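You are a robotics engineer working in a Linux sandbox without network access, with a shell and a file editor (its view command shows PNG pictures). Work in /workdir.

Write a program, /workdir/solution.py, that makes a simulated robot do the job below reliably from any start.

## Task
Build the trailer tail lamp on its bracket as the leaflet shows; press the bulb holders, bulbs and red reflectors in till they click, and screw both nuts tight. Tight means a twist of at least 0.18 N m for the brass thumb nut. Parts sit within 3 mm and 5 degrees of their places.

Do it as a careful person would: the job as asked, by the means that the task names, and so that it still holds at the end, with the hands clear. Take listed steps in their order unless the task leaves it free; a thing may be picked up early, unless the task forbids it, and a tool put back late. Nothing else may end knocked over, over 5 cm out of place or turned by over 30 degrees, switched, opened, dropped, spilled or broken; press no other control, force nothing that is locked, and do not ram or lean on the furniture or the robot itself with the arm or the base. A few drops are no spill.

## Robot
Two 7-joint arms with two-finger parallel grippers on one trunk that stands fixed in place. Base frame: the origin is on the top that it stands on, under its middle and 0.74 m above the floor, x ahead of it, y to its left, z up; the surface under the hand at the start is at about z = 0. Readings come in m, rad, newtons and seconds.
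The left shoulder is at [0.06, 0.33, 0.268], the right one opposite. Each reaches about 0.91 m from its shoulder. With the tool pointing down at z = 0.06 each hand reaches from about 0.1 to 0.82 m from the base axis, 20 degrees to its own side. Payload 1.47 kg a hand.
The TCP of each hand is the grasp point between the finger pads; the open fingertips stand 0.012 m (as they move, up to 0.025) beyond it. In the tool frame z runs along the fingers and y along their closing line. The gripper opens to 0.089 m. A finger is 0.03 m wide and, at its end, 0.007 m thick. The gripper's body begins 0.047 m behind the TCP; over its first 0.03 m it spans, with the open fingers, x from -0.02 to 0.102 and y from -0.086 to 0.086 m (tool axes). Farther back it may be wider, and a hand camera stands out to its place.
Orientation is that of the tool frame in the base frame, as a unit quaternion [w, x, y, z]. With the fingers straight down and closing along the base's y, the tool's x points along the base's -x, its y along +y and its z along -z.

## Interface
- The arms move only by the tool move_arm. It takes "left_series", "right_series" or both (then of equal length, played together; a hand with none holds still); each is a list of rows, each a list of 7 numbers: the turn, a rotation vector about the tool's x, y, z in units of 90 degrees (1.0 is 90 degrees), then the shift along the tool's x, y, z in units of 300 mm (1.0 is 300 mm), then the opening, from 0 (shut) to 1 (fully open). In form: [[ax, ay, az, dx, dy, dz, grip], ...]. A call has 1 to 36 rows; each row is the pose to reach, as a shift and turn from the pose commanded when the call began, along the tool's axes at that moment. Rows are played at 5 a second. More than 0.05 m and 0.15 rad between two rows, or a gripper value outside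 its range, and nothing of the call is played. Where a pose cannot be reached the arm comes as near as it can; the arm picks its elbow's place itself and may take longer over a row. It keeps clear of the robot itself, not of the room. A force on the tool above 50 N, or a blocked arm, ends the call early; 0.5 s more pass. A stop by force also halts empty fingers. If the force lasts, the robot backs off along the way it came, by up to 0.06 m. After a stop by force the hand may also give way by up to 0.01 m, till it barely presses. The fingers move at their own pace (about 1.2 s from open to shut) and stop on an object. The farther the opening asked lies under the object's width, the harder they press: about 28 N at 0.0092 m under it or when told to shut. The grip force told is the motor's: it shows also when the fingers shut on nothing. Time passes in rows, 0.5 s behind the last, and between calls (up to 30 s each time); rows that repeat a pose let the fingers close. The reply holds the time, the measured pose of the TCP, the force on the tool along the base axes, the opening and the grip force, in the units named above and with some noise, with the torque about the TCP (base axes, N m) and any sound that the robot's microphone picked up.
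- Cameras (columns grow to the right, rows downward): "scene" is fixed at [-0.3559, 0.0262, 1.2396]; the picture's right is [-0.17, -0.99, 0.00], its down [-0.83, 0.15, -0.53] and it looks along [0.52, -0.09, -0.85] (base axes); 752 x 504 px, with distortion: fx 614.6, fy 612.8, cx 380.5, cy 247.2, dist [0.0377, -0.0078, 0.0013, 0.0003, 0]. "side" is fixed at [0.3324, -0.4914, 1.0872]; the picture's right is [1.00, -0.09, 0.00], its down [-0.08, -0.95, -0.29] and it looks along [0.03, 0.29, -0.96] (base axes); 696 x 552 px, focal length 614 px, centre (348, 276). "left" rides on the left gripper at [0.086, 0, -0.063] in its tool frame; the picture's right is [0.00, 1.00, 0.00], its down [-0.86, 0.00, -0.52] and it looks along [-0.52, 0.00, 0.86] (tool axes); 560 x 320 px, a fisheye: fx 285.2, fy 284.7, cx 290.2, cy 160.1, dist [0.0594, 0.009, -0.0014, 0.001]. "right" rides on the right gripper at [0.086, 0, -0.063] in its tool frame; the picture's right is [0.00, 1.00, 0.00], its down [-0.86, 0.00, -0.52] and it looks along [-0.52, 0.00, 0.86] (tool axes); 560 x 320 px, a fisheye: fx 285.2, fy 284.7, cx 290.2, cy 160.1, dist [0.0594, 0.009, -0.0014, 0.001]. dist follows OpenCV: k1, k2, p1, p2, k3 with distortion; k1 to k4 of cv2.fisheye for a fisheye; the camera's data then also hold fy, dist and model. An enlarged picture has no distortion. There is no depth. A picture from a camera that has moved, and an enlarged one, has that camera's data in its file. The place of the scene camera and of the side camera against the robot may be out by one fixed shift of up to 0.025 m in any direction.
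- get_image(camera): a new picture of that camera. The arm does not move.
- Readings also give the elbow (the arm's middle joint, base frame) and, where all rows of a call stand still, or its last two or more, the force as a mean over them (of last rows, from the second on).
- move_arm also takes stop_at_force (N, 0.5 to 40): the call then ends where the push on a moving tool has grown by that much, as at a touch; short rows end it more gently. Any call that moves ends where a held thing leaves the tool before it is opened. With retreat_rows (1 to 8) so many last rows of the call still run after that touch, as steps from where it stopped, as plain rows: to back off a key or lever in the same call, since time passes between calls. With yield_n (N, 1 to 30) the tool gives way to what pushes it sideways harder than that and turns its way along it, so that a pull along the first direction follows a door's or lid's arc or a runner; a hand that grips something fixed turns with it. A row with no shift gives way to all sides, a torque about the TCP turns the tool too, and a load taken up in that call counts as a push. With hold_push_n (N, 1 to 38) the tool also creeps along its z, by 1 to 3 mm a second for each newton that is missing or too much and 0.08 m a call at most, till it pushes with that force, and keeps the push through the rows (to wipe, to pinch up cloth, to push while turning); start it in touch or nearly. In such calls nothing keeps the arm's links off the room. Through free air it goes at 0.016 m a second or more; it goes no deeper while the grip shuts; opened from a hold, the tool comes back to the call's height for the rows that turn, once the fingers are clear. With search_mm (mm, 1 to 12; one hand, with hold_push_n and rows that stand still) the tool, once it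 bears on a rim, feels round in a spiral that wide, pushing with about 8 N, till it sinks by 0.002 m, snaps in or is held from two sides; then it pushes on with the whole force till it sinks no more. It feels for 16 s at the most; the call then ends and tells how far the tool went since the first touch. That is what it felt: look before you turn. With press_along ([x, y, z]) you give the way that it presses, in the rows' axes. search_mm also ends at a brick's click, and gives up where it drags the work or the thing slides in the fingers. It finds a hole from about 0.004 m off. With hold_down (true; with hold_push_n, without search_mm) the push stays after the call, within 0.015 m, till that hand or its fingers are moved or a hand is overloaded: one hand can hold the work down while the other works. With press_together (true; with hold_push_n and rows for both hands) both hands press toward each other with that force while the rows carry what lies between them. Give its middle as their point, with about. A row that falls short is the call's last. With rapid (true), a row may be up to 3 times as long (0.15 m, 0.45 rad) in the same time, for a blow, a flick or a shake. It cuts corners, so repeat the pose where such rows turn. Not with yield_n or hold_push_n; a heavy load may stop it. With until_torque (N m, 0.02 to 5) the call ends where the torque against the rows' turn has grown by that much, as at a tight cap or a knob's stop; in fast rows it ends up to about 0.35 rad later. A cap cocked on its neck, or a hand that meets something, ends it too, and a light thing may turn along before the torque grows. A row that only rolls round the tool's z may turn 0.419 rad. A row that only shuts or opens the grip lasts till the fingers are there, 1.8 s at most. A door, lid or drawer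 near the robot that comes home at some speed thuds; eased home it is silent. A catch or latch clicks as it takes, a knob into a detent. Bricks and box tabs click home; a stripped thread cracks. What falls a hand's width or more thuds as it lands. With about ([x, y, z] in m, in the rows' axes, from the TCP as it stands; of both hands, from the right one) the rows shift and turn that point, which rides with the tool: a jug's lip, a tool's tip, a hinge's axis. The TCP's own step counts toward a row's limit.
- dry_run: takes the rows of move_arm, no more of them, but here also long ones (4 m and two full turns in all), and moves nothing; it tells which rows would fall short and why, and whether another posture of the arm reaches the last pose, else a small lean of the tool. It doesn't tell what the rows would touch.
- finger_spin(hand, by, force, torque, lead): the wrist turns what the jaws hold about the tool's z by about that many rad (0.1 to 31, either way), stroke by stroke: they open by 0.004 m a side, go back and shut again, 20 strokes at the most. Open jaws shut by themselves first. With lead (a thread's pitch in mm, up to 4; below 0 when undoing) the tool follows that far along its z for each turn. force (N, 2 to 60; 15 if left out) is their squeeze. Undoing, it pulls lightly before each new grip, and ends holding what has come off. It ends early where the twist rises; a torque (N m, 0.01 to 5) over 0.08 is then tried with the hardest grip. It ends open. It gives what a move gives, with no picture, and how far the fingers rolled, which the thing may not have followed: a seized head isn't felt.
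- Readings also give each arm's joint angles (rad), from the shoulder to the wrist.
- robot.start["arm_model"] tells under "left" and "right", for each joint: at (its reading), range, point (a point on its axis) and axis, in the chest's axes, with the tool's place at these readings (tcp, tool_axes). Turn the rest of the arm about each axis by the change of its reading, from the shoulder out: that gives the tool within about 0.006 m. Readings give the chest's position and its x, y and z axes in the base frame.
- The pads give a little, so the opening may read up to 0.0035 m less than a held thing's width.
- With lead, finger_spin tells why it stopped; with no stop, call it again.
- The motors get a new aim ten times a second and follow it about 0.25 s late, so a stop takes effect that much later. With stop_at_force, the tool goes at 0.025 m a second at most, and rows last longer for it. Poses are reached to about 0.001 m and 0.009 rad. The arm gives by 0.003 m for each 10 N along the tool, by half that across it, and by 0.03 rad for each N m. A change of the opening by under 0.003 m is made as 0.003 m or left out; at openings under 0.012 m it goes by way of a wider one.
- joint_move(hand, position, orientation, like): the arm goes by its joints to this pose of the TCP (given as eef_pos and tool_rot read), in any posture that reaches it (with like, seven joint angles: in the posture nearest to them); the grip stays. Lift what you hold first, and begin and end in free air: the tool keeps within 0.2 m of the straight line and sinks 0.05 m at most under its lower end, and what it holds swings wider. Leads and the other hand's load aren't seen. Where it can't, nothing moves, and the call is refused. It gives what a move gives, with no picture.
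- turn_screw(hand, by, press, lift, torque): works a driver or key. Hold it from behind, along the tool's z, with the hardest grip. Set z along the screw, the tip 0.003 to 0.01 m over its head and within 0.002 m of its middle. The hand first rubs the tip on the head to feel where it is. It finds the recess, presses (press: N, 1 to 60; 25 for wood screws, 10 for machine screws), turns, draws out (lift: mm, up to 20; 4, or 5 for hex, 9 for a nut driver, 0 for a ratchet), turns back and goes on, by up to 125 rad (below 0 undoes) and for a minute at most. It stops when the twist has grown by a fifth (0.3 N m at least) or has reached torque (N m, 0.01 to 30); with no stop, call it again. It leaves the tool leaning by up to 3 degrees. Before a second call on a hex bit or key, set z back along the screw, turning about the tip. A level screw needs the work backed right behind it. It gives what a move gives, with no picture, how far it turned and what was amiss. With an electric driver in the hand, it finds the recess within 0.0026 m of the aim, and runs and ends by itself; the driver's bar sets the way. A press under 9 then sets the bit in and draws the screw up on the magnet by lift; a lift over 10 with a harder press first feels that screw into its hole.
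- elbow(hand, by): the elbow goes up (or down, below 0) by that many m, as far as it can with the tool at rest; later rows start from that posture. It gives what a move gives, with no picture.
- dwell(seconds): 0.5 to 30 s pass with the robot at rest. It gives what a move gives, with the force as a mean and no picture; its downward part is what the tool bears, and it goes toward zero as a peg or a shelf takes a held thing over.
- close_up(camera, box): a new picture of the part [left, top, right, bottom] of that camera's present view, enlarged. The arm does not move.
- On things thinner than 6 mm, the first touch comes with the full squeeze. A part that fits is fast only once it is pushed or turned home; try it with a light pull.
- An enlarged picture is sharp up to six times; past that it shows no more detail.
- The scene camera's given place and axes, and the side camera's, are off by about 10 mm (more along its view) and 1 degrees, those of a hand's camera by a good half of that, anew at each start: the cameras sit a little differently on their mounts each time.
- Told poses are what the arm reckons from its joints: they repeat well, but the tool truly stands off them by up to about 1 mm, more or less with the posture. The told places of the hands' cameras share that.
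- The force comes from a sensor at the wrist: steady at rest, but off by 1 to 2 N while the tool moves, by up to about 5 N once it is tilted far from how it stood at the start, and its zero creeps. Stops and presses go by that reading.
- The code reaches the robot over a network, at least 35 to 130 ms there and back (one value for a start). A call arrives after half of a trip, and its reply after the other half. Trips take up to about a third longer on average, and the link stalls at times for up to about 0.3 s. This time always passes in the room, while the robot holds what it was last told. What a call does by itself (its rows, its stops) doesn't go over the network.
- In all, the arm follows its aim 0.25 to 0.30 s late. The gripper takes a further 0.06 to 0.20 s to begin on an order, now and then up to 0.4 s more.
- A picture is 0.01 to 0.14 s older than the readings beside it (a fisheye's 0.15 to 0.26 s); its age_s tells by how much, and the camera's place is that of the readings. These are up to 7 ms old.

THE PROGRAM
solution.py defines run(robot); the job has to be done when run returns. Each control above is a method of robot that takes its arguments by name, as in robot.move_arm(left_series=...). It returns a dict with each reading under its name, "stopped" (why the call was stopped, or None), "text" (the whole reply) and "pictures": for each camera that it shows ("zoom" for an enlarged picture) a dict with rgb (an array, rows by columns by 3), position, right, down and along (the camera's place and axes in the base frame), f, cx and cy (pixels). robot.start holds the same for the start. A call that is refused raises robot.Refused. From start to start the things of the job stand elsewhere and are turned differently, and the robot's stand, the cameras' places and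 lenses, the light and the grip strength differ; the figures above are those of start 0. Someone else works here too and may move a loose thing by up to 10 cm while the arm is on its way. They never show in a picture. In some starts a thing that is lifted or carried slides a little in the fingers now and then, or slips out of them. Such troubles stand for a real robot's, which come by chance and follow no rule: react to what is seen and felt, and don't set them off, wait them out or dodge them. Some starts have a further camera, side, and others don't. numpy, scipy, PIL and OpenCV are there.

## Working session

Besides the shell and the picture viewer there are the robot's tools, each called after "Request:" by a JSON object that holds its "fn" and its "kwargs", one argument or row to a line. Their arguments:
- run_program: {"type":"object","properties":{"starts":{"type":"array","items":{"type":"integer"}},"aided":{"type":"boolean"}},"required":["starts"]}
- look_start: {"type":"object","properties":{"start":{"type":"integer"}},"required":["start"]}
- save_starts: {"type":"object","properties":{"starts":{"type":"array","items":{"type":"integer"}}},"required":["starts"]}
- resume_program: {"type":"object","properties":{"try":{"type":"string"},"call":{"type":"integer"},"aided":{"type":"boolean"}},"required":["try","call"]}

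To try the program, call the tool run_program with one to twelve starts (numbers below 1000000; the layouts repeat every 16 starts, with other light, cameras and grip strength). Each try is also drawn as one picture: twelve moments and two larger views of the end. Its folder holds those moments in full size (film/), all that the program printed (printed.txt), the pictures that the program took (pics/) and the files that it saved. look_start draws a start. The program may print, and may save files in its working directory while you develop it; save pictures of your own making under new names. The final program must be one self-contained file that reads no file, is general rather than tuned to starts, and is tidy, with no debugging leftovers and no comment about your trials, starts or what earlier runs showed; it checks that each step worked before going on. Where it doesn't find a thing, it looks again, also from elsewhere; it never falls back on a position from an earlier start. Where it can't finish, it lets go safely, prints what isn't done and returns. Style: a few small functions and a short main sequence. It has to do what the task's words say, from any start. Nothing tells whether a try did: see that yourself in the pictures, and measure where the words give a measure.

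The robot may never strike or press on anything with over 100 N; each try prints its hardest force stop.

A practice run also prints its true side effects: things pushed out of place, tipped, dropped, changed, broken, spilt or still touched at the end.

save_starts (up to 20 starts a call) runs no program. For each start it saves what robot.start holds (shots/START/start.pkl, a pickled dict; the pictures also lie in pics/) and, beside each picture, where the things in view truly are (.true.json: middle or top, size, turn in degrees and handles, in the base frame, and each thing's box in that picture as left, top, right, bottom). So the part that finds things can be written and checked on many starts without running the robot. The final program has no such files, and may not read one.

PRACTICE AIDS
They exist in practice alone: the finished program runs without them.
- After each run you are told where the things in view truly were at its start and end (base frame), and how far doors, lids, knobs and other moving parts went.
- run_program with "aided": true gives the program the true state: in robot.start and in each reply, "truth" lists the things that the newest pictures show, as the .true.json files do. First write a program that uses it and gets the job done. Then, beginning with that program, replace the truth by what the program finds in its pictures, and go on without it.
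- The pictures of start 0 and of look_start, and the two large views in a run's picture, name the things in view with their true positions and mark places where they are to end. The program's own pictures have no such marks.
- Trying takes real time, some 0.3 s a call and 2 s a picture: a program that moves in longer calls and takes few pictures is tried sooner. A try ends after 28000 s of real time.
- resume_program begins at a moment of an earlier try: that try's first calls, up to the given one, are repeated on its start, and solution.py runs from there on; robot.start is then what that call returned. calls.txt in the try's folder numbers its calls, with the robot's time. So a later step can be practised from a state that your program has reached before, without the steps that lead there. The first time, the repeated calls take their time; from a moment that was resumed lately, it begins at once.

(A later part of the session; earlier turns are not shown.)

```bash
cd /workdir; ls; wc -l src/*.py dev/*.py; cat src/10_geometry.py src/20_robot.py
```

```text
__pycache__
dev
pics
runs
shots
solution.py
src
start0
  119 src/10_geometry.py
   94 src/20_robot.py
  151 src/30_motion.py
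   73 dev/ba.py
   55 dev/base0.py
   34 dev/devtools.py
   30 dev/e1.py
   29 dev/e2.py
   28 dev/e3.py
   25 dev/exp_common.py
    2 dev/lib.py
   54 dev/util.py
  694 total
import itertools
from dataclasses import dataclass, field

import cv2
import numpy as np
from scipy.optimize import least_squares
from scipy.sparse.csgraph import dijkstra
from scipy.spatial.transform import Rotation

UP = np.array([0.0, 0.0, 1.0])
FULL_OPEN = 0.089


class Trouble(Exception):
    """A step did not work out."""


# ---------------------------------------------------------------- geometry

def unit(v):
    return v / (np.linalg.norm(v, axis=-1, keepdims=True) + 1e-12)


def turn(vector):
    return Rotation.from_rotvec(vector).as_matrix()


def turn_vector(matrix):
    return Rotation.from_matrix(matrix).as_rotvec()


def heading(v):
    return np.arctan2(v[1], v[0])


def level(yaw):
    return np.array([np.cos(yaw), np.sin(yaw), 0.0])


@dataclass
class Pose:
    """A frame: its origin p and its axes as the columns of R."""
    p: np.ndarray
    R: np.ndarray = field(default_factory=lambda: np.eye(3))

    def __matmul__(self, other):
        if isinstance(other, Pose):
            return Pose(self @ other.p, self.R @ other.R)
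        return np.asarray(other) @ self.R.T + self.p

    def inverse(self):
        return Pose(-self.p @ self.R, self.R.T)

    def shifted(self, by):
        return Pose(self.p + by, self.R)

    def nudged(self, change):
        """Shifted by change[:3] and turned about its origin by change[3:], both in the parent's axes."""
        return Pose(self.p + change[:3], turn(change[3:]) @ self.R)

    @property
    def yaw(self):
        return heading(self.R[:, 0])


def upright(p, yaw=0.0):
    return Pose(np.array(p, float), turn(UP * yaw))


def downward(p, yaw, lean=0.0):
    """Tool pose with its camera toward yaw; a lean above 0 points the fingers that way too."""
    return Pose(np.array(p, float), turn(UP * yaw) @ np.diag([1.0, -1.0, -1.0]) @ turn([0.0, lean, 0.0]))


@dataclass
class Block:
    """An obstacle: a box of given half sizes, grown sideways by a radius."""
    pose: Pose
    half: tuple
    radius: float = 0.0

    def distance(self, points):
        d = np.abs((points - self.pose.p) @ self.pose.R) - self.half
        flat = np.maximum(d[..., :2], 0.0)
        side = np.hypot(flat[..., 0], flat[..., 1]) + np.minimum(d[..., :2].max(-1), 0.0) - self.radius
        return np.hypot(np.maximum(side, 0.0), np.maximum(d[..., 2], 0.0)) + np.minimum(np.maximum(side, d[..., 2]), 0.0)


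def block(frame, xs, ys, zs, radius=0.0):
    span = np.array([xs, ys, zs], float)
    return Block(frame @ Pose(span.mean(1)), np.ptp(span, axis=1) / 2, radius)


def post(p, radius, height):
    return block(upright(p), (0, 0), (0, 0), (0, height), radius)


def gap(balls, blocks):
    """Least distance from each set of balls (..., n, [x y z r]) to the blocks, 0.1 m at most."""
    least = np.full(balls.shape[:-2], 0.1)
    for b in blocks:
        near = np.abs(balls[..., :3] - b.pose.p).max(-1) - balls[..., 3] < np.linalg.norm(b.half) + b.radius + 0.1
        if near.any():
            d = np.full(near.shape, 0.1)
            d[near] = b.distance(balls[near][:, :3]) - balls[near][:, 3]
            least = np.minimum(least, d.min(-1))
    return least


def ball_gap(balls, others):
    """Least distance from each set of balls to another set (one for all, or one each)."""
    d = np.linalg.norm(balls[..., :, None, :3] - others[..., None, :, :3], axis=-1)
    return (d - balls[..., :, None, 3] - others[..., None, :, 3]).min((-1, -2))


def ball_row(a, b, radius, count):
    return [[*p, radius] for p in np.linspace(a, b, count)]


# ---------------------------------------------------------------- the robot's shape and kinematics

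def tip_reach(opening):
    """How far the fingertips stand beyond the TCP."""
    return np.sqrt(0.055 ** 2 - (0.0355 - (FULL_OPEN - opening) / 2) ** 2) - 0.030


def hand_balls(opening):
    """The gripper, its camera and the wrist as balls in the tool frame."""
    tip, half, k = tip_reach(opening), opening / 2, opening / FULL_OPEN
    balls = [[0.088, 0, -0.075, 0.022], [0.055, 0, -0.11, 0.014], [-0.04, 0, -0.1, 0.024]]
    balls += ball_row([0, -0.028, -0.07], [0, 0.028, -0.07], 0.026, 3)
    balls += ball_row([0, -0.02, -0.11], [0, 0.02, -0.11], 0.034, 2)
    balls += ball_row([0, 0, -0.15], [0, 0, -0.255], 0.046, 4)
    for s in (-1, 1):
        balls += ball_row([-0.0115, s * (half + 0.0035), tip - 0.0035], [0.0115, s * (half + 0.0035), tip - 0.0035], 0.0038, 5)
        for back in (0.016, 0.028, 0.04):
            balls += ball_row([-0.009, s * (half + 0.0065), tip - back], [0.009, s * (half + 0.0065), tip - back], 0.0072, 3)
        balls += ball_row([0, s * (half + 0.011), tip - 0.046], [0, s * (0.048 + 0.03 * k), -0.036 - 0.031 * k], 0.011, 3)
    return np.array(balls)


def robot_blocks():
    """The parts of the robot that stand still: the mast and the feet of the arms."""
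    origin = upright([0, 0, 0])
    blocks = [post([0, 0, 0], 0.05, 0.085), block(origin, (-0.115, 0.075), (-0.035, 0.035), (0.085, 0.11)),
              block(Pose(np.array([0, 0, 0.11]), turn([0, -0.272, 0])), (0, 0), (0, 0), (0, 0.65), 0.02),
              block(origin, (-0.2, -0.06), (-0.09, 0.09), (0.74, 0.92))]
    for y in (-0.33, 0.33):
        blocks += [post([0.06, y, 0], 0.064, 0.012), post([0.06, y, 0], 0.047, 0.2),
                   block(upright([0.06, y, 0]), (-0.085, 0), (-0.025, 0.025), (0.015, 0.055))]
    return blocks


class Chain:
    """Kinematics of one arm, for many postures at once."""

    def __init__(self, model, chest):
        self.at, (self.low, self.high) = np.array(model["at"]), np.array(model["range"]).T
        self.points, self.axes = np.array(model["point"]) + chest, unit(np.array(model["axis"]))
        self.tool = Pose(np.array(model["tcp"]) + chest, Rotation.from_matrix(np.array(model["tool_axes"]).T).as_matrix())
        self.shoulder, self.sense = self.points[0], np.sign(self.axes[0, 2])
        shoulder, _, upper, elbow, wrist = self.points[:5]
        fore = wrist + self.axes[4] * ((elbow - wrist) @ self.axes[4])
        self.links = [(0, ball_row(shoulder - 0.03 * self.axes[1], shoulder + 0.03 * self.axes[1], 0.062, 2)),
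                      (1, ball_row(shoulder * 0.7 + upper * 0.3, upper * 0.8 + shoulder * 0.2, 0.062, 3)),
                      (2, [[*elbow, 0.08]]),
                      (3, ball_row(fore * 0.8 + wrist * 0.2, fore * 0.2 + wrist * 0.8, 0.056, 4)),
                      (4, [[*wrist, 0.058]])]

    def motions(self, q):
        """How each link has moved from the model's posture: turns (n, 7, 3, 3) and shifts (n, 7, 3)."""
        R, t, turns, shifts = np.eye(3), np.zeros(3), [], []
        for point, axis, angle in zip(self.points, self.axes, (q - self.at).T):
            step = turn(angle[:, None] * axis)
            t = t + (R @ (point - step @ point)[..., None])[..., 0]
            R = R @ step
            turns.append(R)
            shifts.append(t)
        return np.stack(turns, 1), np.stack(shifts, 1)

    def balls(self, q, carried):
        """The arm's balls, followed by those given in the tool frame, for each posture."""
        R, t = self.motions(q)
        groups = self.links + [(6, np.c_[self.tool @ carried[:, :3], carried[:, 3]])]
        link = np.concatenate([[k] * len(b) for k, b in groups])
        rest = np.concatenate([b for _, b in groups])
        centres = np.einsum("nkij,kj->nki", R[:, link], rest[:, :3]) + t[:, link]
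        return np.concatenate([centres, np.broadcast_to(rest[:, 3:], centres.shape[:2] + (1,))], -1)

    def solve(self, poses, q):
        """Postures for the tool poses, from the guesses q and with their third joint kept; and which are true."""
        p, R, q = np.array([a.p for a in poses]), np.array([a.R for a in poses]), np.array(q, float)
        for _ in range(30):
            turns, shifts = self.motions(q)
            tcp = turns[:, 6] @ self.tool.p + shifts[:, 6]
            miss = np.c_[p - tcp, 0.3 * turn_vector(R @ (turns[:, 6] @ self.tool.R).transpose(0, 2, 1))]
            axes = np.einsum("nkij,kj->nki", turns, self.axes)
            points = np.einsum("nkij,kj->nki", turns, self.points) + shifts
            J = np.concatenate([np.cross(axes, tcp[:, None] - points), 0.3 * axes], -1)
            J[:, 2] = 0.0
            step = (J @ np.linalg.solve(J.transpose(0, 2, 1) @ J + 1e-4 * np.eye(6), miss[..., None]))[..., 0]
            q += step / np.maximum(1.0, np.abs(step).max(1, keepdims=True) / 0.5)
            q[:, 6] = (q[:, 6] + np.pi) % (2 * np.pi) - np.pi
            q[:, :6] = np.clip(q[:, :6], self.low[:6] + 0.06, self.high[:6] - 0.06)
        return q, (np.linalg.norm(miss, axis=1) < 5e-4) & (np.abs(q[:, 6]) < self.high[6] - 0.15)

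    def guess(self, pose, swivel):
        """A rough elbow-up posture for a tool pose."""
        bearing = heading(pose.p - 0.2 * pose.R[:, 2] - self.shoulder)
        roll = (bearing - pose.yaw + np.pi) % (2 * np.pi) - np.pi
        return [self.sense * bearing - 0.7 * swivel, -0.1, swivel, 2.0, 0.0, 1.1, self.sense * roll]
```

```bash
cd /workdir; cat src/30_motion.py; cat dev/util.py dev/lib.py dev/devtools.py dev/exp_common.py dev/mk.sh dev/log.sh
```

```text
# ---------------------------------------------------------------- moving the arms

SWIVELS = (0.0, 0.6, -0.6, 1.2, -1.2)
JOINT_WEIGHTS = np.array([1.0, 1.0, 1.0, 1.0, 0.7, 0.7, 0.35])


class Cell:
    """The robot, its newest readings and what stands around it."""

    def __init__(self, robot):
        self.robot, self.reading = robot, robot.start
        self.own, self.fixed, self.parts = robot_blocks(), {}, []
        self.arms = [Arm(self, "left"), Arm(self, "right")]

    def call(self, control, **arguments):
        reply = getattr(self.robot, control)(**arguments)
        if "left_eef_pos" in reply:
            self.reading = reply
        return reply

    def obstacles(self, but=()):
        return list(self.fixed.values()) + [part.block() for part in self.parts if part not in but]


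class Arm:
    def __init__(self, cell, name):
        self.cell, self.name, start = cell, name, cell.robot.start
        self.chain = Chain(start["arm_model"][name], np.array(start["chest position"]))
        self.camera_error = Pose(np.zeros(3))
        self.asked, self.load, self.aim = FULL_OPEN, None, self.pose

    def read(self, what):
        return np.array(self.cell.reading[f"{self.name}_{what}"])

    @property
    def other(self):
        return self.cell.arms[self.name == "left"]

    @property
    def pose(self):
        return Pose(self.read("eef_pos"), Rotation.from_quat(np.roll(self.read("tool_rot"), -1)).as_matrix())

    @property
    def opening(self):
        return float(np.clip(self.read("gripper_width"), 0.0, FULL_OPEN))

    @property
    def joints(self):
        return self.read("joint angles")

    def carried(self, opening=None):
        """The balls of the hand and of what it holds."""
        hand = hand_balls(self.opening if opening is None else opening)
        return hand if self.load is None else np.r_[hand, self.load.balls(self.load.in_hand)]

    def clearance(self, q, carried, but=()):
        """For each posture, how far the arm stays from the things around and from the robot itself."""
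        balls = self.chain.balls(q, carried)
        other = self.other.chain.balls(self.other.joints[None], self.other.carried())[0]
        big = balls[0, :, 3] > 0.01
        things = gap(balls, self.cell.obstacles(but + (self.load, self.other.load)))
        robot = np.minimum.reduce([gap(balls[:, 2:], self.cell.own), ball_gap(balls[:, big], other[other[:, 3] > 0.01]),
                                   ball_gap(balls[:, 10:][:, big[10:]], balls[:, :4]) + 0.01])
        return np.minimum(things, (balls[:, big, 2] - balls[:, big, 3]).min(1)), robot

    def postures(self, poses, swivels=SWIVELS):
        """The postures that reach the poses, and the number of the pose that each belongs to."""
        pairs = list(itertools.product(range(len(poses)), swivels))
        q, true = self.chain.solve([poses[k] for k, _ in pairs], [self.chain.guess(poses[k], s) for k, s in pairs])
        return q[true], np.array([k for k, _ in pairs], int)[true]

    def route(self, goal):
        """Postures that lead to the goal with nothing in between, or None."""
        carried, random = self.carried(), np.random.default_rng(0)
        nodes = np.array([self.joints, goal])
        ends = np.minimum(*self.clearance(nodes, carried))

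        def free(a, b):
            steps = np.linspace(nodes[a], nodes[b], 3 + int(np.abs(nodes[a] - nodes[b]) @ JOINT_WEIGHTS / 0.07))
            need = min([0.015] + [0.7 * ends[k] - 0.002 for k in (a, b) if k < 2])
            return np.minimum(*self.clearance(steps, carried)).min() > need

        if free(0, 1):
            return [goal]
        spots = [downward(self.chain.shoulder * [1, 1, 0] + level(a) * r + UP * z, a + roll)
                 for a, r, z, roll in random.uniform([-2.6, 0.22, 0.14, -2.6], [2.6, 0.6, 0.5, 2.6], (120, 4))]
        q, _ = self.postures(spots, (0.0,))
        q = np.r_[q, np.repeat(nodes, 40, 0) + random.normal(0, 0.2, (80, 7)) + [0, -0.15, 0, 0, 0, 0.15, 0]]
        q = q[((q > self.chain.low + 0.05) & (q < self.chain.high - 0.05)).all(1)]
        nodes = np.r_[nodes, q[np.minimum(*self.clearance(q, carried)) > 0.025]]
        cost, checked = np.linalg.norm((nodes[:, None] - nodes) * JOINT_WEIGHTS, axis=2) + 0.2, {}
        cost[0, 1] = 0.0
        for _ in range(300):
            before, way = dijkstra(cost, indices=0, return_predecessors=True)[1], [1]
            while way[0] > 0:
                way.insert(0, before[way[0]])
            if way[0] < 0:
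                break
            for a, b in zip(way, way[1:]):
                if not checked.setdefault((a, b), (a, b) in checked or free(a, b)):
                    cost[a, b] = cost[b, a] = 0.0
                    break
            else:
                return list(nodes[way[1:]])
        return None

    def travel(self, goal):
        """Go by the joints to a posture; False where there is no way."""
        way = self.route(goal)
        for node in way or []:
            legs = 1 + int(np.abs(node - self.joints)[:6].max() / 1.0)
            for q in np.linspace(self.joints, node, legs + 1)[1:]:
                turns, shifts = self.chain.motions(q[None])
                pose = Pose(shifts[0, 6], turns[0, 6]) @ self.chain.tool
                try:
                    reply = self.cell.call("joint_move", hand=self.name, position=pose.p.tolist(), like=q.tolist(),
                                           orientation=np.roll(Rotation.from_matrix(pose.R).as_quat(), 1).tolist())
                except self.cell.robot.Refused:
                    return False
                self.aim = self.pose if reply["stopped"] else pose
                if reply["stopped"]:
                    raise Trouble(f"the {self.name} arm was stopped on its way: {reply['stopped']}")
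        return way is not None

    def rows(self, goal, step=0.04):
        here = self.aim
        shift, spin = (goal.p - here.p) @ here.R, turn_vector(here.R.T @ goal.R)
        count = int(min(34, max(np.linalg.norm(shift) / step, np.linalg.norm(spin) / 0.12))) + 1
        return [[*(spin * k / (np.pi / 2)), *(shift * k / 0.3), self.asked / FULL_OPEN] for k in np.arange(1, count + 1) / count]

    def play(self, rows, goal, **options):
        reply = self.cell.call("move_arm", **{self.name + "_series": np.array(rows).tolist()}, **options)
        astray = reply["stopped"] or "hold_push_n" in options or np.linalg.norm(self.pose.p - goal.p) > 0.004
        self.aim = self.pose if astray else goal
        return reply

    def move(self, goal, step=0.04, **options):
        """Go straight to a pose."""
        return self.play(self.rows(goal, step), goal, **options)

    def can_move(self, goal):
        return "short" not in self.cell.call("dry_run", **{self.name + "_series": np.array(self.rows(goal)).tolist()})["text"]

    def stay(self, rows=1, **options):
        return self.play([[0, 0, 0, 0, 0, 0, self.asked / FULL_OPEN]] * rows, self.aim, **options)

    def set_fingers(self, opening):
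        self.asked = float(np.clip(opening, 0.0, FULL_OPEN))
        return self.stay(2)


import json,glob,pickle,numpy as np,cv2
from PIL import Image
def start(s): return pickle.load(open(f'/workdir/shots/{s}/start.pkl','rb'))
def truth(s):
    T={}
    for f in glob.glob(f'/workdir/shots/{s}/pics/*.true.json'):
        for t in json.load(open(f))['things']: T[(t['name'],tuple(t['centre']))]=t
    return list(T.values())
def loadpic(base):
    p=json.load(open(base+'.json'))
    for k in ('position','right','down','along','dist'):
        if k in p: p[k]=np.array(p[k])
    p['rgb']=np.array(Image.open(base+'.png').convert('RGB'))
    return p
def project(p,P):
    d=np.asarray(P,float)-p['position']
    x,y,z=d@p['right'],d@p['down'],d@p['along']
    m=p.get('model')
    if m=='fisheye':
        r=np.hypot(x,y)+1e-12; t=np.arctan2(r,z); k=p['dist']
        td=t*(1+k[0]*t**2+k[1]*t**4+k[2]*t**6+k[3]*t**8)
        u,v=x/r*td,y/r*td
    else:
        z=np.where(z>1e-3,z,1e-3)
        u,v=x/z,y/z
        if m=='radial':
            k=p['dist']; r2=np.minimum(u*u+v*v,2); s=1+k[0]*r2+k[1]*r2**2+k[4]*r2**3
            u,v=u*s+2*k[2]*u*v+k[3]*(r2+2*u*u), v*s+k[2]*(r2+2*v*v)+2*k[3]*u*v
    return np.stack([p['f']*u+p['cx'],p.get('fy',p['f'])*v+p['cy']],-1)
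def ortho(p,x0,x1,y0,y1,res,z=0):
    X,Y=np.meshgrid(np.arange(x1,x0,-res),np.arange(y1,y0,-res),indexing='ij')
    uv=project(p,np.stack([X,Y,np.full_like(X,z)],-1)).astype(np.float32)
    return cv2.remap(p['rgb'],uv[...,0],uv[...,1],cv2.INTER_LINEAR)
def tile(ims,n,path):
    h=max(i.shape[0] for i in ims); w=max(i.shape[1] for i in ims)
    W=np.zeros(((len(ims)+n-1)//n*h,n*w,3),np.uint8)
    for k,i in enumerate(ims): W[k//n*h:k//n*h+i.shape[0],k%n*w:k%n*w+i.shape[1]]=i
    Image.fromarray(W).save(path)
from scipy.spatial.transform import Rotation as Rot
np.set_printoptions(precision=4,suppress=True,linewidth=150)
def plane(p,o,ex,ey,x0,x1,y0,y1,res,grid=0.02):
    X,Y=np.meshgrid(np.arange(x0,x1,res),np.arange(y1,y0,-res))
    uv=project(p,np.array(o)+X[...,None]*np.array(ex)+Y[...,None]*np.array(ey)).astype(np.float32)
    im=cv2.remap(p['rgb'],uv[...,0],uv[...,1],cv2.INTER_CUBIC)
    if grid:
        ov=im.copy()
        for x in np.arange(np.ceil(x0/grid),x1/grid)*grid:
            c=int(round((x-x0)/res)); cv2.line(ov,(c,0),(c,9999),(0,255,0),1); cv2.putText(im,'%d'%round(x*1000),(c+1,10),0,.33,(255,0,255),1)
        for y in np.arange(np.ceil(y0/grid),y1/grid)*grid:
            c=int(round((y1-y)/res)); cv2.line(ov,(0,c),(9999,c),(0,255,0),1); cv2.putText(im,'%d'%round(y*1000),(1,c-1),0,.33,(255,0,255),1)
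        im=cv2.addWeighted(im,.75,ov,.25,0)
    return im
def pose(st,h):
    q=st[h+'_tool_rot']; return np.array(st[h+'_eef_pos']),Rot.from_quat([*q[1:],q[0]]).as_matrix()
import glob
exec(''.join(open(f).read() for f in sorted(glob.glob('/workdir/src/[0-8]*.py'))))
# ---- dev tools
import json, time
from PIL import Image
np.set_printoptions(precision=4,suppress=True,linewidth=170)
_call=Cell.call
def _logged(self,control,**a):
    t=time.time()
    self.n=getattr(self,'n',0)+1
    try: r=_call(self,control,**a)
    except Exception as e:
        print(f'  [{self.n}] {control} REFUSED {e}'); raise
    h=a.get('hand') or ('left' if 'left_series' in a else 'right')
    std=('clock','left_eef','left_tool','left_contact','left_wrist','left_gripper','left_joint','left_elbow','right_eef','right_tool','right_contact','right_wrist','right_gripper','right_joint','right_elbow','chest','left joints','right joints','truth','left_mean' if h=='right' else 'right_mean')
    extra=' | '.join(l for l in r['text'].split('\n') if not l.startswith(std))
    extra=extra.replace('; the commanded pose now lies on the row\'s line, as far along as the tool got','').replace('the force on the tool changed by as much as was asked','FORCE')
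    if 'left_eef_pos' in r:
        o={k:v for k,v in a.items() if not k.endswith('series') and k not in('hand','position','orientation','like')}
        print(f"  [{self.n}] {r['clock']:.0f}s {control[:5]} {h[0]} {o or ''} p{r[h+'_eef_pos']} F{r[h+'_contact_force']} w{r[h+'_gripper_width']} g{r[h+'_gripper_force']} {extra}")
    elif control=='dry_run' and 'short' in r['text']: print(f'  [{self.n}] dry',r['text'])
    return r
Cell.call=_logged
def snap(cell,cam,name,box=None):
    r=cell.call('close_up',camera=cam,box=box) if box else cell.call('get_image',camera=cam)
    p=r['pictures']['zoom' if box else cam]
    Image.fromarray(p['rgb']).save(name+'.png')
    d={k:(v.tolist() if hasattr(v,'tolist') else v) for k,v in p.items() if k!='rgb'}
    d['state']={k:v for k,v in cell.reading.items() if k not in('pictures','text','arm_model','truth')}
    json.dump(d,open(name+'.json','w'))
    return p
def revive(robot,s=8):
    """after a resume: give robot.start an arm model and readings"""
    import pickle
    if 'left_eef_pos' not in robot.start: robot.start.update({k:v for k,v in robot.dwell(seconds=.5).items() if k!='pictures'})
    if 'arm_model' not in robot.start: robot.start['arm_model']=pickle.load(open(f'/workdir/shots/{s}/start.pkl','rb'))['arm_model']
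MOUNT=Pose(np.array([.086,0,-.063]),Rotation.from_matrix(np.array([[0,1,0],[-.8563,0,-.5165],[-.5165,0,.8563]]).T).as_matrix())
def zoom(arm,name,P,size):
    d=(arm.pose@MOUNT).inverse()@np.array(P,float)
    r=np.hypot(d[0],d[1])+1e-9; t=np.arctan2(r,d[2]); t*=1+.0594*t*t+.009*t**4
    c=np.array([290.2,160.1])+285*d[:2]/r*t; r=285*np.arctan(size/2/np.linalg.norm(d))
    box=[max(0,c[0]-r),max(0,c[1]-r),min(560,c[0]+r),min(320,c[1]+r)]
    return snap(arm.cell,arm.name,name,[int(round(v)) for v in box])
def goto(arm,pose):
    q,_=arm.postures([pose]); q=q[np.argsort(abs(q[:,2]))]
    for k in q[:3]:
        if arm.travel(k): return
    raise Trouble('no way %s'%pose.p)
def settle(arm,pose,n=3,tol=.00025):
    for i in range(n):
        e=pose.p-arm.pose.p; w=turn_vector(pose.R@arm.pose.R.T); print('    err',e*1000,w*1000)
        if np.linalg.norm(e)<tol and np.linalg.norm(w)<.004: break
        arm.move(pose)
BR=upright([.370,-.0495,0],-np.pi/2)
def setup(robot):
    c=Cell(robot); c.fixed['lamp']=block(BR,(-.14,.14),(-.03,.03),(0,.07)); c.fixed['leaf']=block(BR,(-.25,.22),(.2,.4),(0,.32))
    for a in c.arms: a.asked=min(FULL_OPEN,a.opening+.0002) if a.read('gripper_force')<5 else 0
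    return c,*c.arms
def pick(arm,xy,yaw,ztip,w,opening):
    z=ztip+tip_reach(w); goto(arm,downward([*xy,.13],yaw)); arm.asked=opening
    g=downward([*xy,z],yaw); arm.move(g.shifted(UP*.02)); arm.move(g,.01); settle(arm,g); arm.set_fingers(0); return g
#!/bin/bash
# mk.sh exp.py : library + dev tools + experiment -> solution.py
cd /workdir; cat src/[0-8]*.py dev/devtools.py "$@" > solution.py; python3 -m py_compile solution.py
#!/bin/bash
d=${1:-$(ls -d /workdir/runs/* | tail -1)}; echo $d; sed 's/, /,/g; s/left_mean force/mf/; s/right_mean force/mf/' $d/printed.txt | cut -c1-${W:-260}
```

```bash
cd /workdir; cat dev/ba.py; cat dev/e1.py dev/e2.py dev/e3.py; ls runs runs/*/ | head -150
```

```text
from util import *
from scipy.optimize import least_squares
from scipy.ndimage import map_coordinates
import sys
d='/workdir/runs/005_start24/'
names=['br0','br1','br2','br3','br4','br0_0','br0_1','br0_2','br4_0','br4_1','br4_2']
P=[loadpic(d+n) for n in names]
for p in P: p['g']=cv2.GaussianBlur(p['rgb'].astype(np.float32),(0,0),.8); p['R']=np.array([p['right'],p['down'],p['along']]).T
D=dict(x=.37,y=-.04,yaw=-np.pi/2,tx=0,ty=0,tz=0,rx=0,ry=0,rz=0,pix=-.5,zp=.003,zb=.011,hl=.14,hw=.03,pitch=.062,rh=.009,us=.12,zs=.068,rs=.003,up=.12,vp=-.066,rp=.0075,zpeg=.011,ll=.02,l0=-.041,l1=-.053,pl=.158,p0=.046,p1=-.094,rs2=.004)
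def cam(p,D,i):
    o=np.array([D.get(f'e{i}_{k}',0) for k in range(3)])
    return p['position']+o+p['R']@[D['tx'],D['ty'],D['tz']],p['R']@Rot.from_rotvec([D['rx'],D['ry'],D['rz']]).as_matrix()
def proj(p,D,X,i):
    c,R=cam(p,D,i); W=Rot.from_euler('z',D['yaw']).apply(X)+[D['x'],D['y'],0]
    q=(W-c)@R; return q[:,:2]/q[:,2:]*p['f']+[p['cx']+D['pix'],p['cy']+D['pix']]
def line(a,b,n):
    a,b=np.array(a),np.array(b); t=np.linspace(.06,.94,n)[:,None]; return a+(b-a)*t,np.tile((b-a)/np.linalg.norm(b-a),(n,1))
def circ(c,r,n=24):
    t=np.arange(n)*2*np.pi/n; return np.array(c)+r*np.stack([np.cos(t),np.sin(t),0*t],1),np.stack([-np.sin(t),np.cos(t),0*t],1)
def rect(x0,x1,y0,y1,z,n,m): return [line((x0,y0,z),(x1,y0,z),n),line((x1,y0,z),(x1,y1,z),m),line((x1,y1,z),(x0,y1,z),n),line((x0,y1,z),(x0,y0,z),m)]
def model(D,c):
    L=[]
    hl,hw=D['hl'],D['hw']
    top=rect(-hl,hl,-hw,hw,D['zb'],40,12); bot=rect(-hl,hl,-hw,hw,D['zp'],40,12)
    for k,f in enumerate([-hw-c[1],c[0]-hl,c[1]-hw,-hl-c[0]]):
        if f<0: L.append(top[k])
        elif f>.04: L+= [top[k],bot[k]]
    for k in (-1,0,1):
        L.append(circ((k*D['pitch'],0,D['zb']),D['rh']))
        L+=rect(k*D['pitch']-D['ll'],k*D['pitch']+D['ll'],D['l1'],D['l0'],D['zp'],8,4)
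    for k in (-1,1):
        L.append(circ((k*D['us'],0,D['zs']),D['rs'],16))
        L.append(circ((k*D['up'],D['vp'],D['zpeg']),D['rp'],16))
        v=np.array([k*D['us']-c[0],-c[1],0]); v/=np.linalg.norm(v); n=np.array([-v[1],v[0],0])
        for s in(-1,1): L.append(line(np.array([k*D['us'],0,D['zb']+.003])+s*n*D['rs2'],np.array([k*D['us'],0,D['zs']-.006])+s*n*D['rs2'],10))
    L+=rect(-D['pl'],D['pl'],D['p1'],D['p0'],D['zp'],20,12)
    return np.concatenate([l[0] for l in L]),np.concatenate([l[1] for l in L])
def measure(p,uv,n,reach):
    s=np.arange(-reach-1,reach+1.01,.5); q=uv[:,None]+n[:,None]*s[None,:,None]
    v=cv2.remap(p['g'],q[...,0].astype('f4'),q[...,1].astype('f4'),cv2.INTER_LINEAR,borderMode=cv2.BORDER_REPLICATE)
    g=np.linalg.norm(v[:,2:]-v[:,:-2],axis=2); s=s[1:-1]
    k=np.argmax((g*np.exp(-(s/reach)**2))[:,1:-1],1)+1; i=np.arange(len(k)); a,b,c=g[i,k-1],g[i,k],g[i,k+1]
    o=s[k]+.5*np.clip(.5*(a-c)/(a-2*b+c-1e-9),-1,1)
    ok=(b>4)&(uv>3).all(1)&(uv<556).all(1)&(b>=a)&(b>=c)
    return o,ok
def fit(keys,reach):
    M=[]
    for i,p in enumerate(P):
        c=Rot.from_euler('z',-D['yaw']).apply(cam(p,D,i)[0]-[D['x'],D['y'],0])
        X,T=model(D,c); uv=proj(p,D,X,i); t=proj(p,D,X+T*1e-4,i)-uv; t/=np.linalg.norm(t,axis=1)[:,None]; n=t[:,::-1]*[1,-1]
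        o,ok=measure(p,uv,n,reach*p['f']/470 if reach>2 else reach); M.append((c,uv+n*o[:,None],n,ok))
    def res(v):
        E=dict(D,**dict(zip(keys,v)))
        return np.concatenate([(((proj(p,E,model(E,c)[0],i)-q)*n).sum(1))[ok] for i,(p,(c,q,n,ok)) in enumerate(zip(P,M))]+[[E[k]/.0003 for k in keys if k[0]=='e']])
    r=least_squares(res,[D.get(k,0) for k in keys],loss='cauchy',f_scale=max(.4,reach/4),x_scale='jac',max_nfev=12)
    D.update(zip(keys,r.x)); print(reach,np.median(abs(r.fun)),len(r.fun))
def draw(ids,path):
    ims=[]
    for i in ids:
        p=P[i]; c=Rot.from_euler('z',-D['yaw']).apply(cam(p,D,i)[0]-[D['x'],D['y'],0]); im=p['rgb'].copy()
        for u in proj(p,D,model(D,c)[0],i): cv2.circle(im,(int(round(u[0]*16)),int(round(u[1]*16))),12,(255,0,255),-1,cv2.LINE_AA,4)
        ims.append(im)
    tile(ims,3,path)
if __name__=='__main__':
    base=['x','y','yaw','tx','ty','tz','rx','ry','rz']
    for r in (16,12,8,5,3): fit(base,r)
    dims=[k for k in D if k not in base+['hl','zp']]
    for r in (5,3,2,2): fit(base+dims,r)
    print({k:round(float(v),5) for k,v in D.items()})
    for r in (2,2): fit(base+dims+[f'e{i}_{k}' for i in range(11) for k in range(3)],r)
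    print({k:round(float(v),5) for k,v in D.items()})
    draw([0,3,5,7,8,10],'/tmp/a.png')
    pickle.dump(D,open('/tmp/D.pkl','wb'))
def run(robot):
    c,L,R=setup(robot)
    goto(R,downward([.1,-.65,.3],-1.5))
    # camera calibration pictures, left
    for i,yaw in enumerate((0,-1.57,-2.8)):
        goto(L,downward(BR.p+UP*.17+level(yaw)*.05,yaw)); zoom(L,f'lb{i}',BR.p,.33)
    for n,P in (('nut',[.3575,.2617,.007]),('refl',[.388,.395,.007]),('washer',[.25,.26,.02])):
        goto(L,downward(np.array(P)+UP*.09+level(0)*.03,0)); zoom(L,n,P,.07)
    L.asked=0.0
    for P in ([.28,.13],[.29,-.05],[.37,.04]):
        goto(L,downward([*P,.12],0)); L.set_fingers(0)
        L.move(downward([*P,.045],0)); L.move(downward([*P,.015],0),.002,stop_at_force=3); L.stay(3)
        L.move(downward([*P,.12],0))
    g=pick(L,[.37,.175],0,.009,.06,.08)
    zoom(L,'gasket_held',g@[0.02,0,.02],.2)
    L.move(g.shifted(UP*.1)); zoom(L,'gasket_rest',[.37,.175,0],.3)
    top=downward(BR.p+UP*(.069+.004+.018),-np.pi/2)
    goto(L,top.shifted(UP*.04)); L.move(top,.01); settle(L,top)
    snap(c,'left','gasket_hover',[0,0,560,320])
    L.move(top.shifted(-UP*.065),.004,stop_at_force=5); L.stay(3)
    L.set_fingers(.075); L.move(L.pose.shifted(UP*.1)); zoom(L,'gasket_done',BR.p,.3)
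    for k,xy in enumerate(([.192,.269],[.294,.372])):
        g=pick(L,xy,-.7,.017,.024,.04); zoom(L,f'holder_held{k}',g@[0,0,.025],.06)
        L.move(g.shifted(UP*.09))
        top=downward(BR@[(k-1)*.062,0,.042+.016],0)
        goto(L,top.shifted(UP*.07)); zoom(L,f'holder_air{k}',L.pose@[0,0,.025],.06); L.move(top,.02); settle(L,top)
        for i in range(4):
            L.move(L.pose.shifted(-UP*.02),.002,stop_at_force=[4,8,10,12][i]); L.stay(3)
        zoom(L,f'holder_in{k}',L.pose@[0,0,.025],.06)
        L.set_fingers(.04); L.move(L.pose.shifted(UP*.08)); zoom(L,f'holder_done{k}',BR@[(k-1)*.062,0,.02],.08)
def err(a,t=''): print('    ERR',t,np.round((a.pose.p-a.aim.p)*1000,1),np.round(turn_vector(a.pose.R@a.aim.R.T)*1000))
def settle(arm,pose): err(arm)
def run(robot):
    c,L,R=setup(robot)
    goto(R,downward([.1,-.65,.3],-1.5))
    g=downward([.37,.1,.13],0); goto(L,g); err(L,'jm')
    for k in range(3): L.stay(1); err(L,'stay')
    for k in range(6): L.move(L.aim.shifted(np.array([.0003,0,0]))); err(L,'x.3')
    for k in range(6): L.move(L.aim.shifted(np.array([0,0,-.003]))); err(L,'z3')
    for k in range(3): L.move(L.aim.shifted(np.array([0,0,-.006])),.001); err(L,'z6 slow')
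    for k in range(3): L.move(L.aim.shifted(np.array([0,0,.02]))); err(L,'z20'); L.stay(3); err(L,'stay')
    for w in (.07,.08,.06): L.set_fingers(w); err(L,'fingers')
    L.set_fingers(.08)
    g=pick(L,[.37,.175],0,.009,.06,.08)
    L.move(g.shifted(UP*.1),.02); zoom(L,'gasket_rest',[.37,.175,0],.3)
    top=downward(BR.p+UP*(.070+.004+.018),-np.pi/2)
    goto(L,top.shifted(UP*.04)); L.move(top,.01); settle(L,top)
    snap(c,'left','gasket_hover',[0,0,560,320])
    L.move(top.shifted(-UP*.065),.004,stop_at_force=5); L.stay(3)
    L.set_fingers(.075); L.move(L.pose.shifted(UP*.1)); zoom(L,'gasket_done',BR.p,.3)
    for k,xy in ((1,[.294,.372]),(2,[.691,.340])):
        g=pick(L,xy,0,.017,.024,.04); zoom(L,f'holder_held{k}',g@[0,0,.025],.06)
        L.move(g.shifted(UP*.09))
        top=downward(BR@[(k-1)*.062,0,.042+.018],0)
        goto(L,top.shifted(UP*.07)); zoom(L,f'holder_air{k}',L.pose@[0,0,.025],.06); L.move(top,.02); settle(L,top)
        for i in range(4):
            L.move(L.aim.shifted(-UP*.02),.002,stop_at_force=[4,10,20,30][i]); L.stay(3)
        zoom(L,f'holder_in{k}',L.pose@[0,0,.025],.06)
        L.set_fingers(.04); L.move(L.pose.shifted(UP*.08)); zoom(L,f'holder_done{k}',BR@[(k-1)*.062,0,.02],.08)
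def settle(arm,pose): pass
def run(robot):
    revive(robot); c,L,R=setup(robot); del c.fixed['lamp']
    L.set_fingers(0)
    top=downward(BR@[.062,0,.032+.0243+.012],0); L.move(top)
    L.move(top.shifted(-UP*.012),.002,stop_at_force=3)
    for f in (10,15,20,25,30,35,38): L.stay(6,hold_push_n=f)
    L.move(top.shifted(UP*.02))
    top=downward(BR@[0,0,.032+.0243+.012],0); L.move(top.shifted(UP*.02)); L.move(top)
    L.move(top.shifted(-UP*.025),.001,stop_at_force=40)
    L.move(top.shifted(UP*.06)); zoom(L,'holders',BR@[.03,0,.02],.12)
    c.fixed['lamp']=block(BR,(-.14,.14),(-.03,.03),(0,.07))
    # orange holder with the right arm
    goto(L,downward([.1,.65,.3],1.5))
    g=pick(R,[.192,.269],1.57,.015,.024,.04)
    R.move(g.shifted(UP*.09))
    top=downward(BR@[-.062,0,.040+.018],0)
    goto(R,top.shifted(UP*.07)); R.move(top,.02)
    R.stay(3,hold_push_n=25,search_mm=3)
    R.stay(8,hold_push_n=38)
    R.set_fingers(.04); R.move(R.pose.shifted(UP*.08)); zoom(R,'holder_done',BR@[-.062,0,.02],.08)
    for k,xy in enumerate(([.198,-.104],[.541,-.356],[.251,-.391])):
        if k==2: break
        g=pick(R,xy,[1.57,0][k],.008,.051,.07); R.move(g.shifted(UP*.09))
        top=downward(BR@[(k-1)*.062,0,.0304+.036],1.57)
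        goto(R,top.shifted(UP*.06)); zoom(R,f'cup_air{k}',R.pose@[0,0,.025],.1); R.move(top,.02)
        R.move(top.shifted(-UP*.025),.002,stop_at_force=4); R.stay(3)
        R.set_fingers(.066); R.move(R.pose.shifted(UP*.08)); zoom(R,f'cup_done{k}',BR@[(k-1)*.062,0,.03],.1)
runs:
002_start0
004_start24
005_start24
006_start24
007_start8
008_start8

runs/002_start0/:
calls.txt
film
film.png
pics
printed.txt
solution.py
z0.png
z1.png
z2.png
z3.png
z4.png
z5.png
z6.png
z7.png
z8.png
z9.png

runs/004_start24/:
a0.json
a0.png
a1.json
a1.png
a2.json
a2.png
a3.json
a3.png
calls.txt
film
film.png
g0.json
g0.png
g1.json
g1.png
g2.json
g2.png
g3.json
g3.png
h0.json
h0.png
h1.json
h1.png
h2.json
h2.png
pics
printed.txt
s0.json
s0.png
s1.json
s1.png
solution.py

runs/005_start24/:
br0.json
br0.png
br0_0.json
br0_0.png
br0_1.json
br0_1.png
br0_2.json
br0_2.png
br1.json
br1.png
br2.json
br2.png
br3.json
br3.png
br4.json
br4.png
br4_0.json
br4_0.png
br4_1.json
br4_1.png
br4_2.json
br4_2.png
bulb0.json
bulb0.png
bulb1.json
bulb1.png
calls.txt
cover0.json
cover0.png
cover1.json
cover1.png
cup0.json
cup0.png
cup1.json
cup1.png
film
film.png
gasket0.json
gasket0.png
gasket1.json
gasket1.png
holder1.json
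holder1.png
lens0.json
lens0.png
lens1.json
lens1.png
pics
printed.txt
rack1.json
rack1.png
s0.json
s0.png
s1.json
s1.png
solution.py

runs/006_start24/:
calls.txt
film
film.png
gasket_done.json
gasket_done.png
gasket_held.json
gasket_held.png
gasket_hover.json
gasket_hover.png
gasket_rest.json
gasket_rest.png
lb0.json
lb0.png
lb1.json
lb1.png
lb2.json
lb2.png
nut.json
nut.png
pics
printed.txt
refl.json
refl.png
solution.py
washer.json
washer.png

runs/007_start8/:
calls.txt
film
film.png
```

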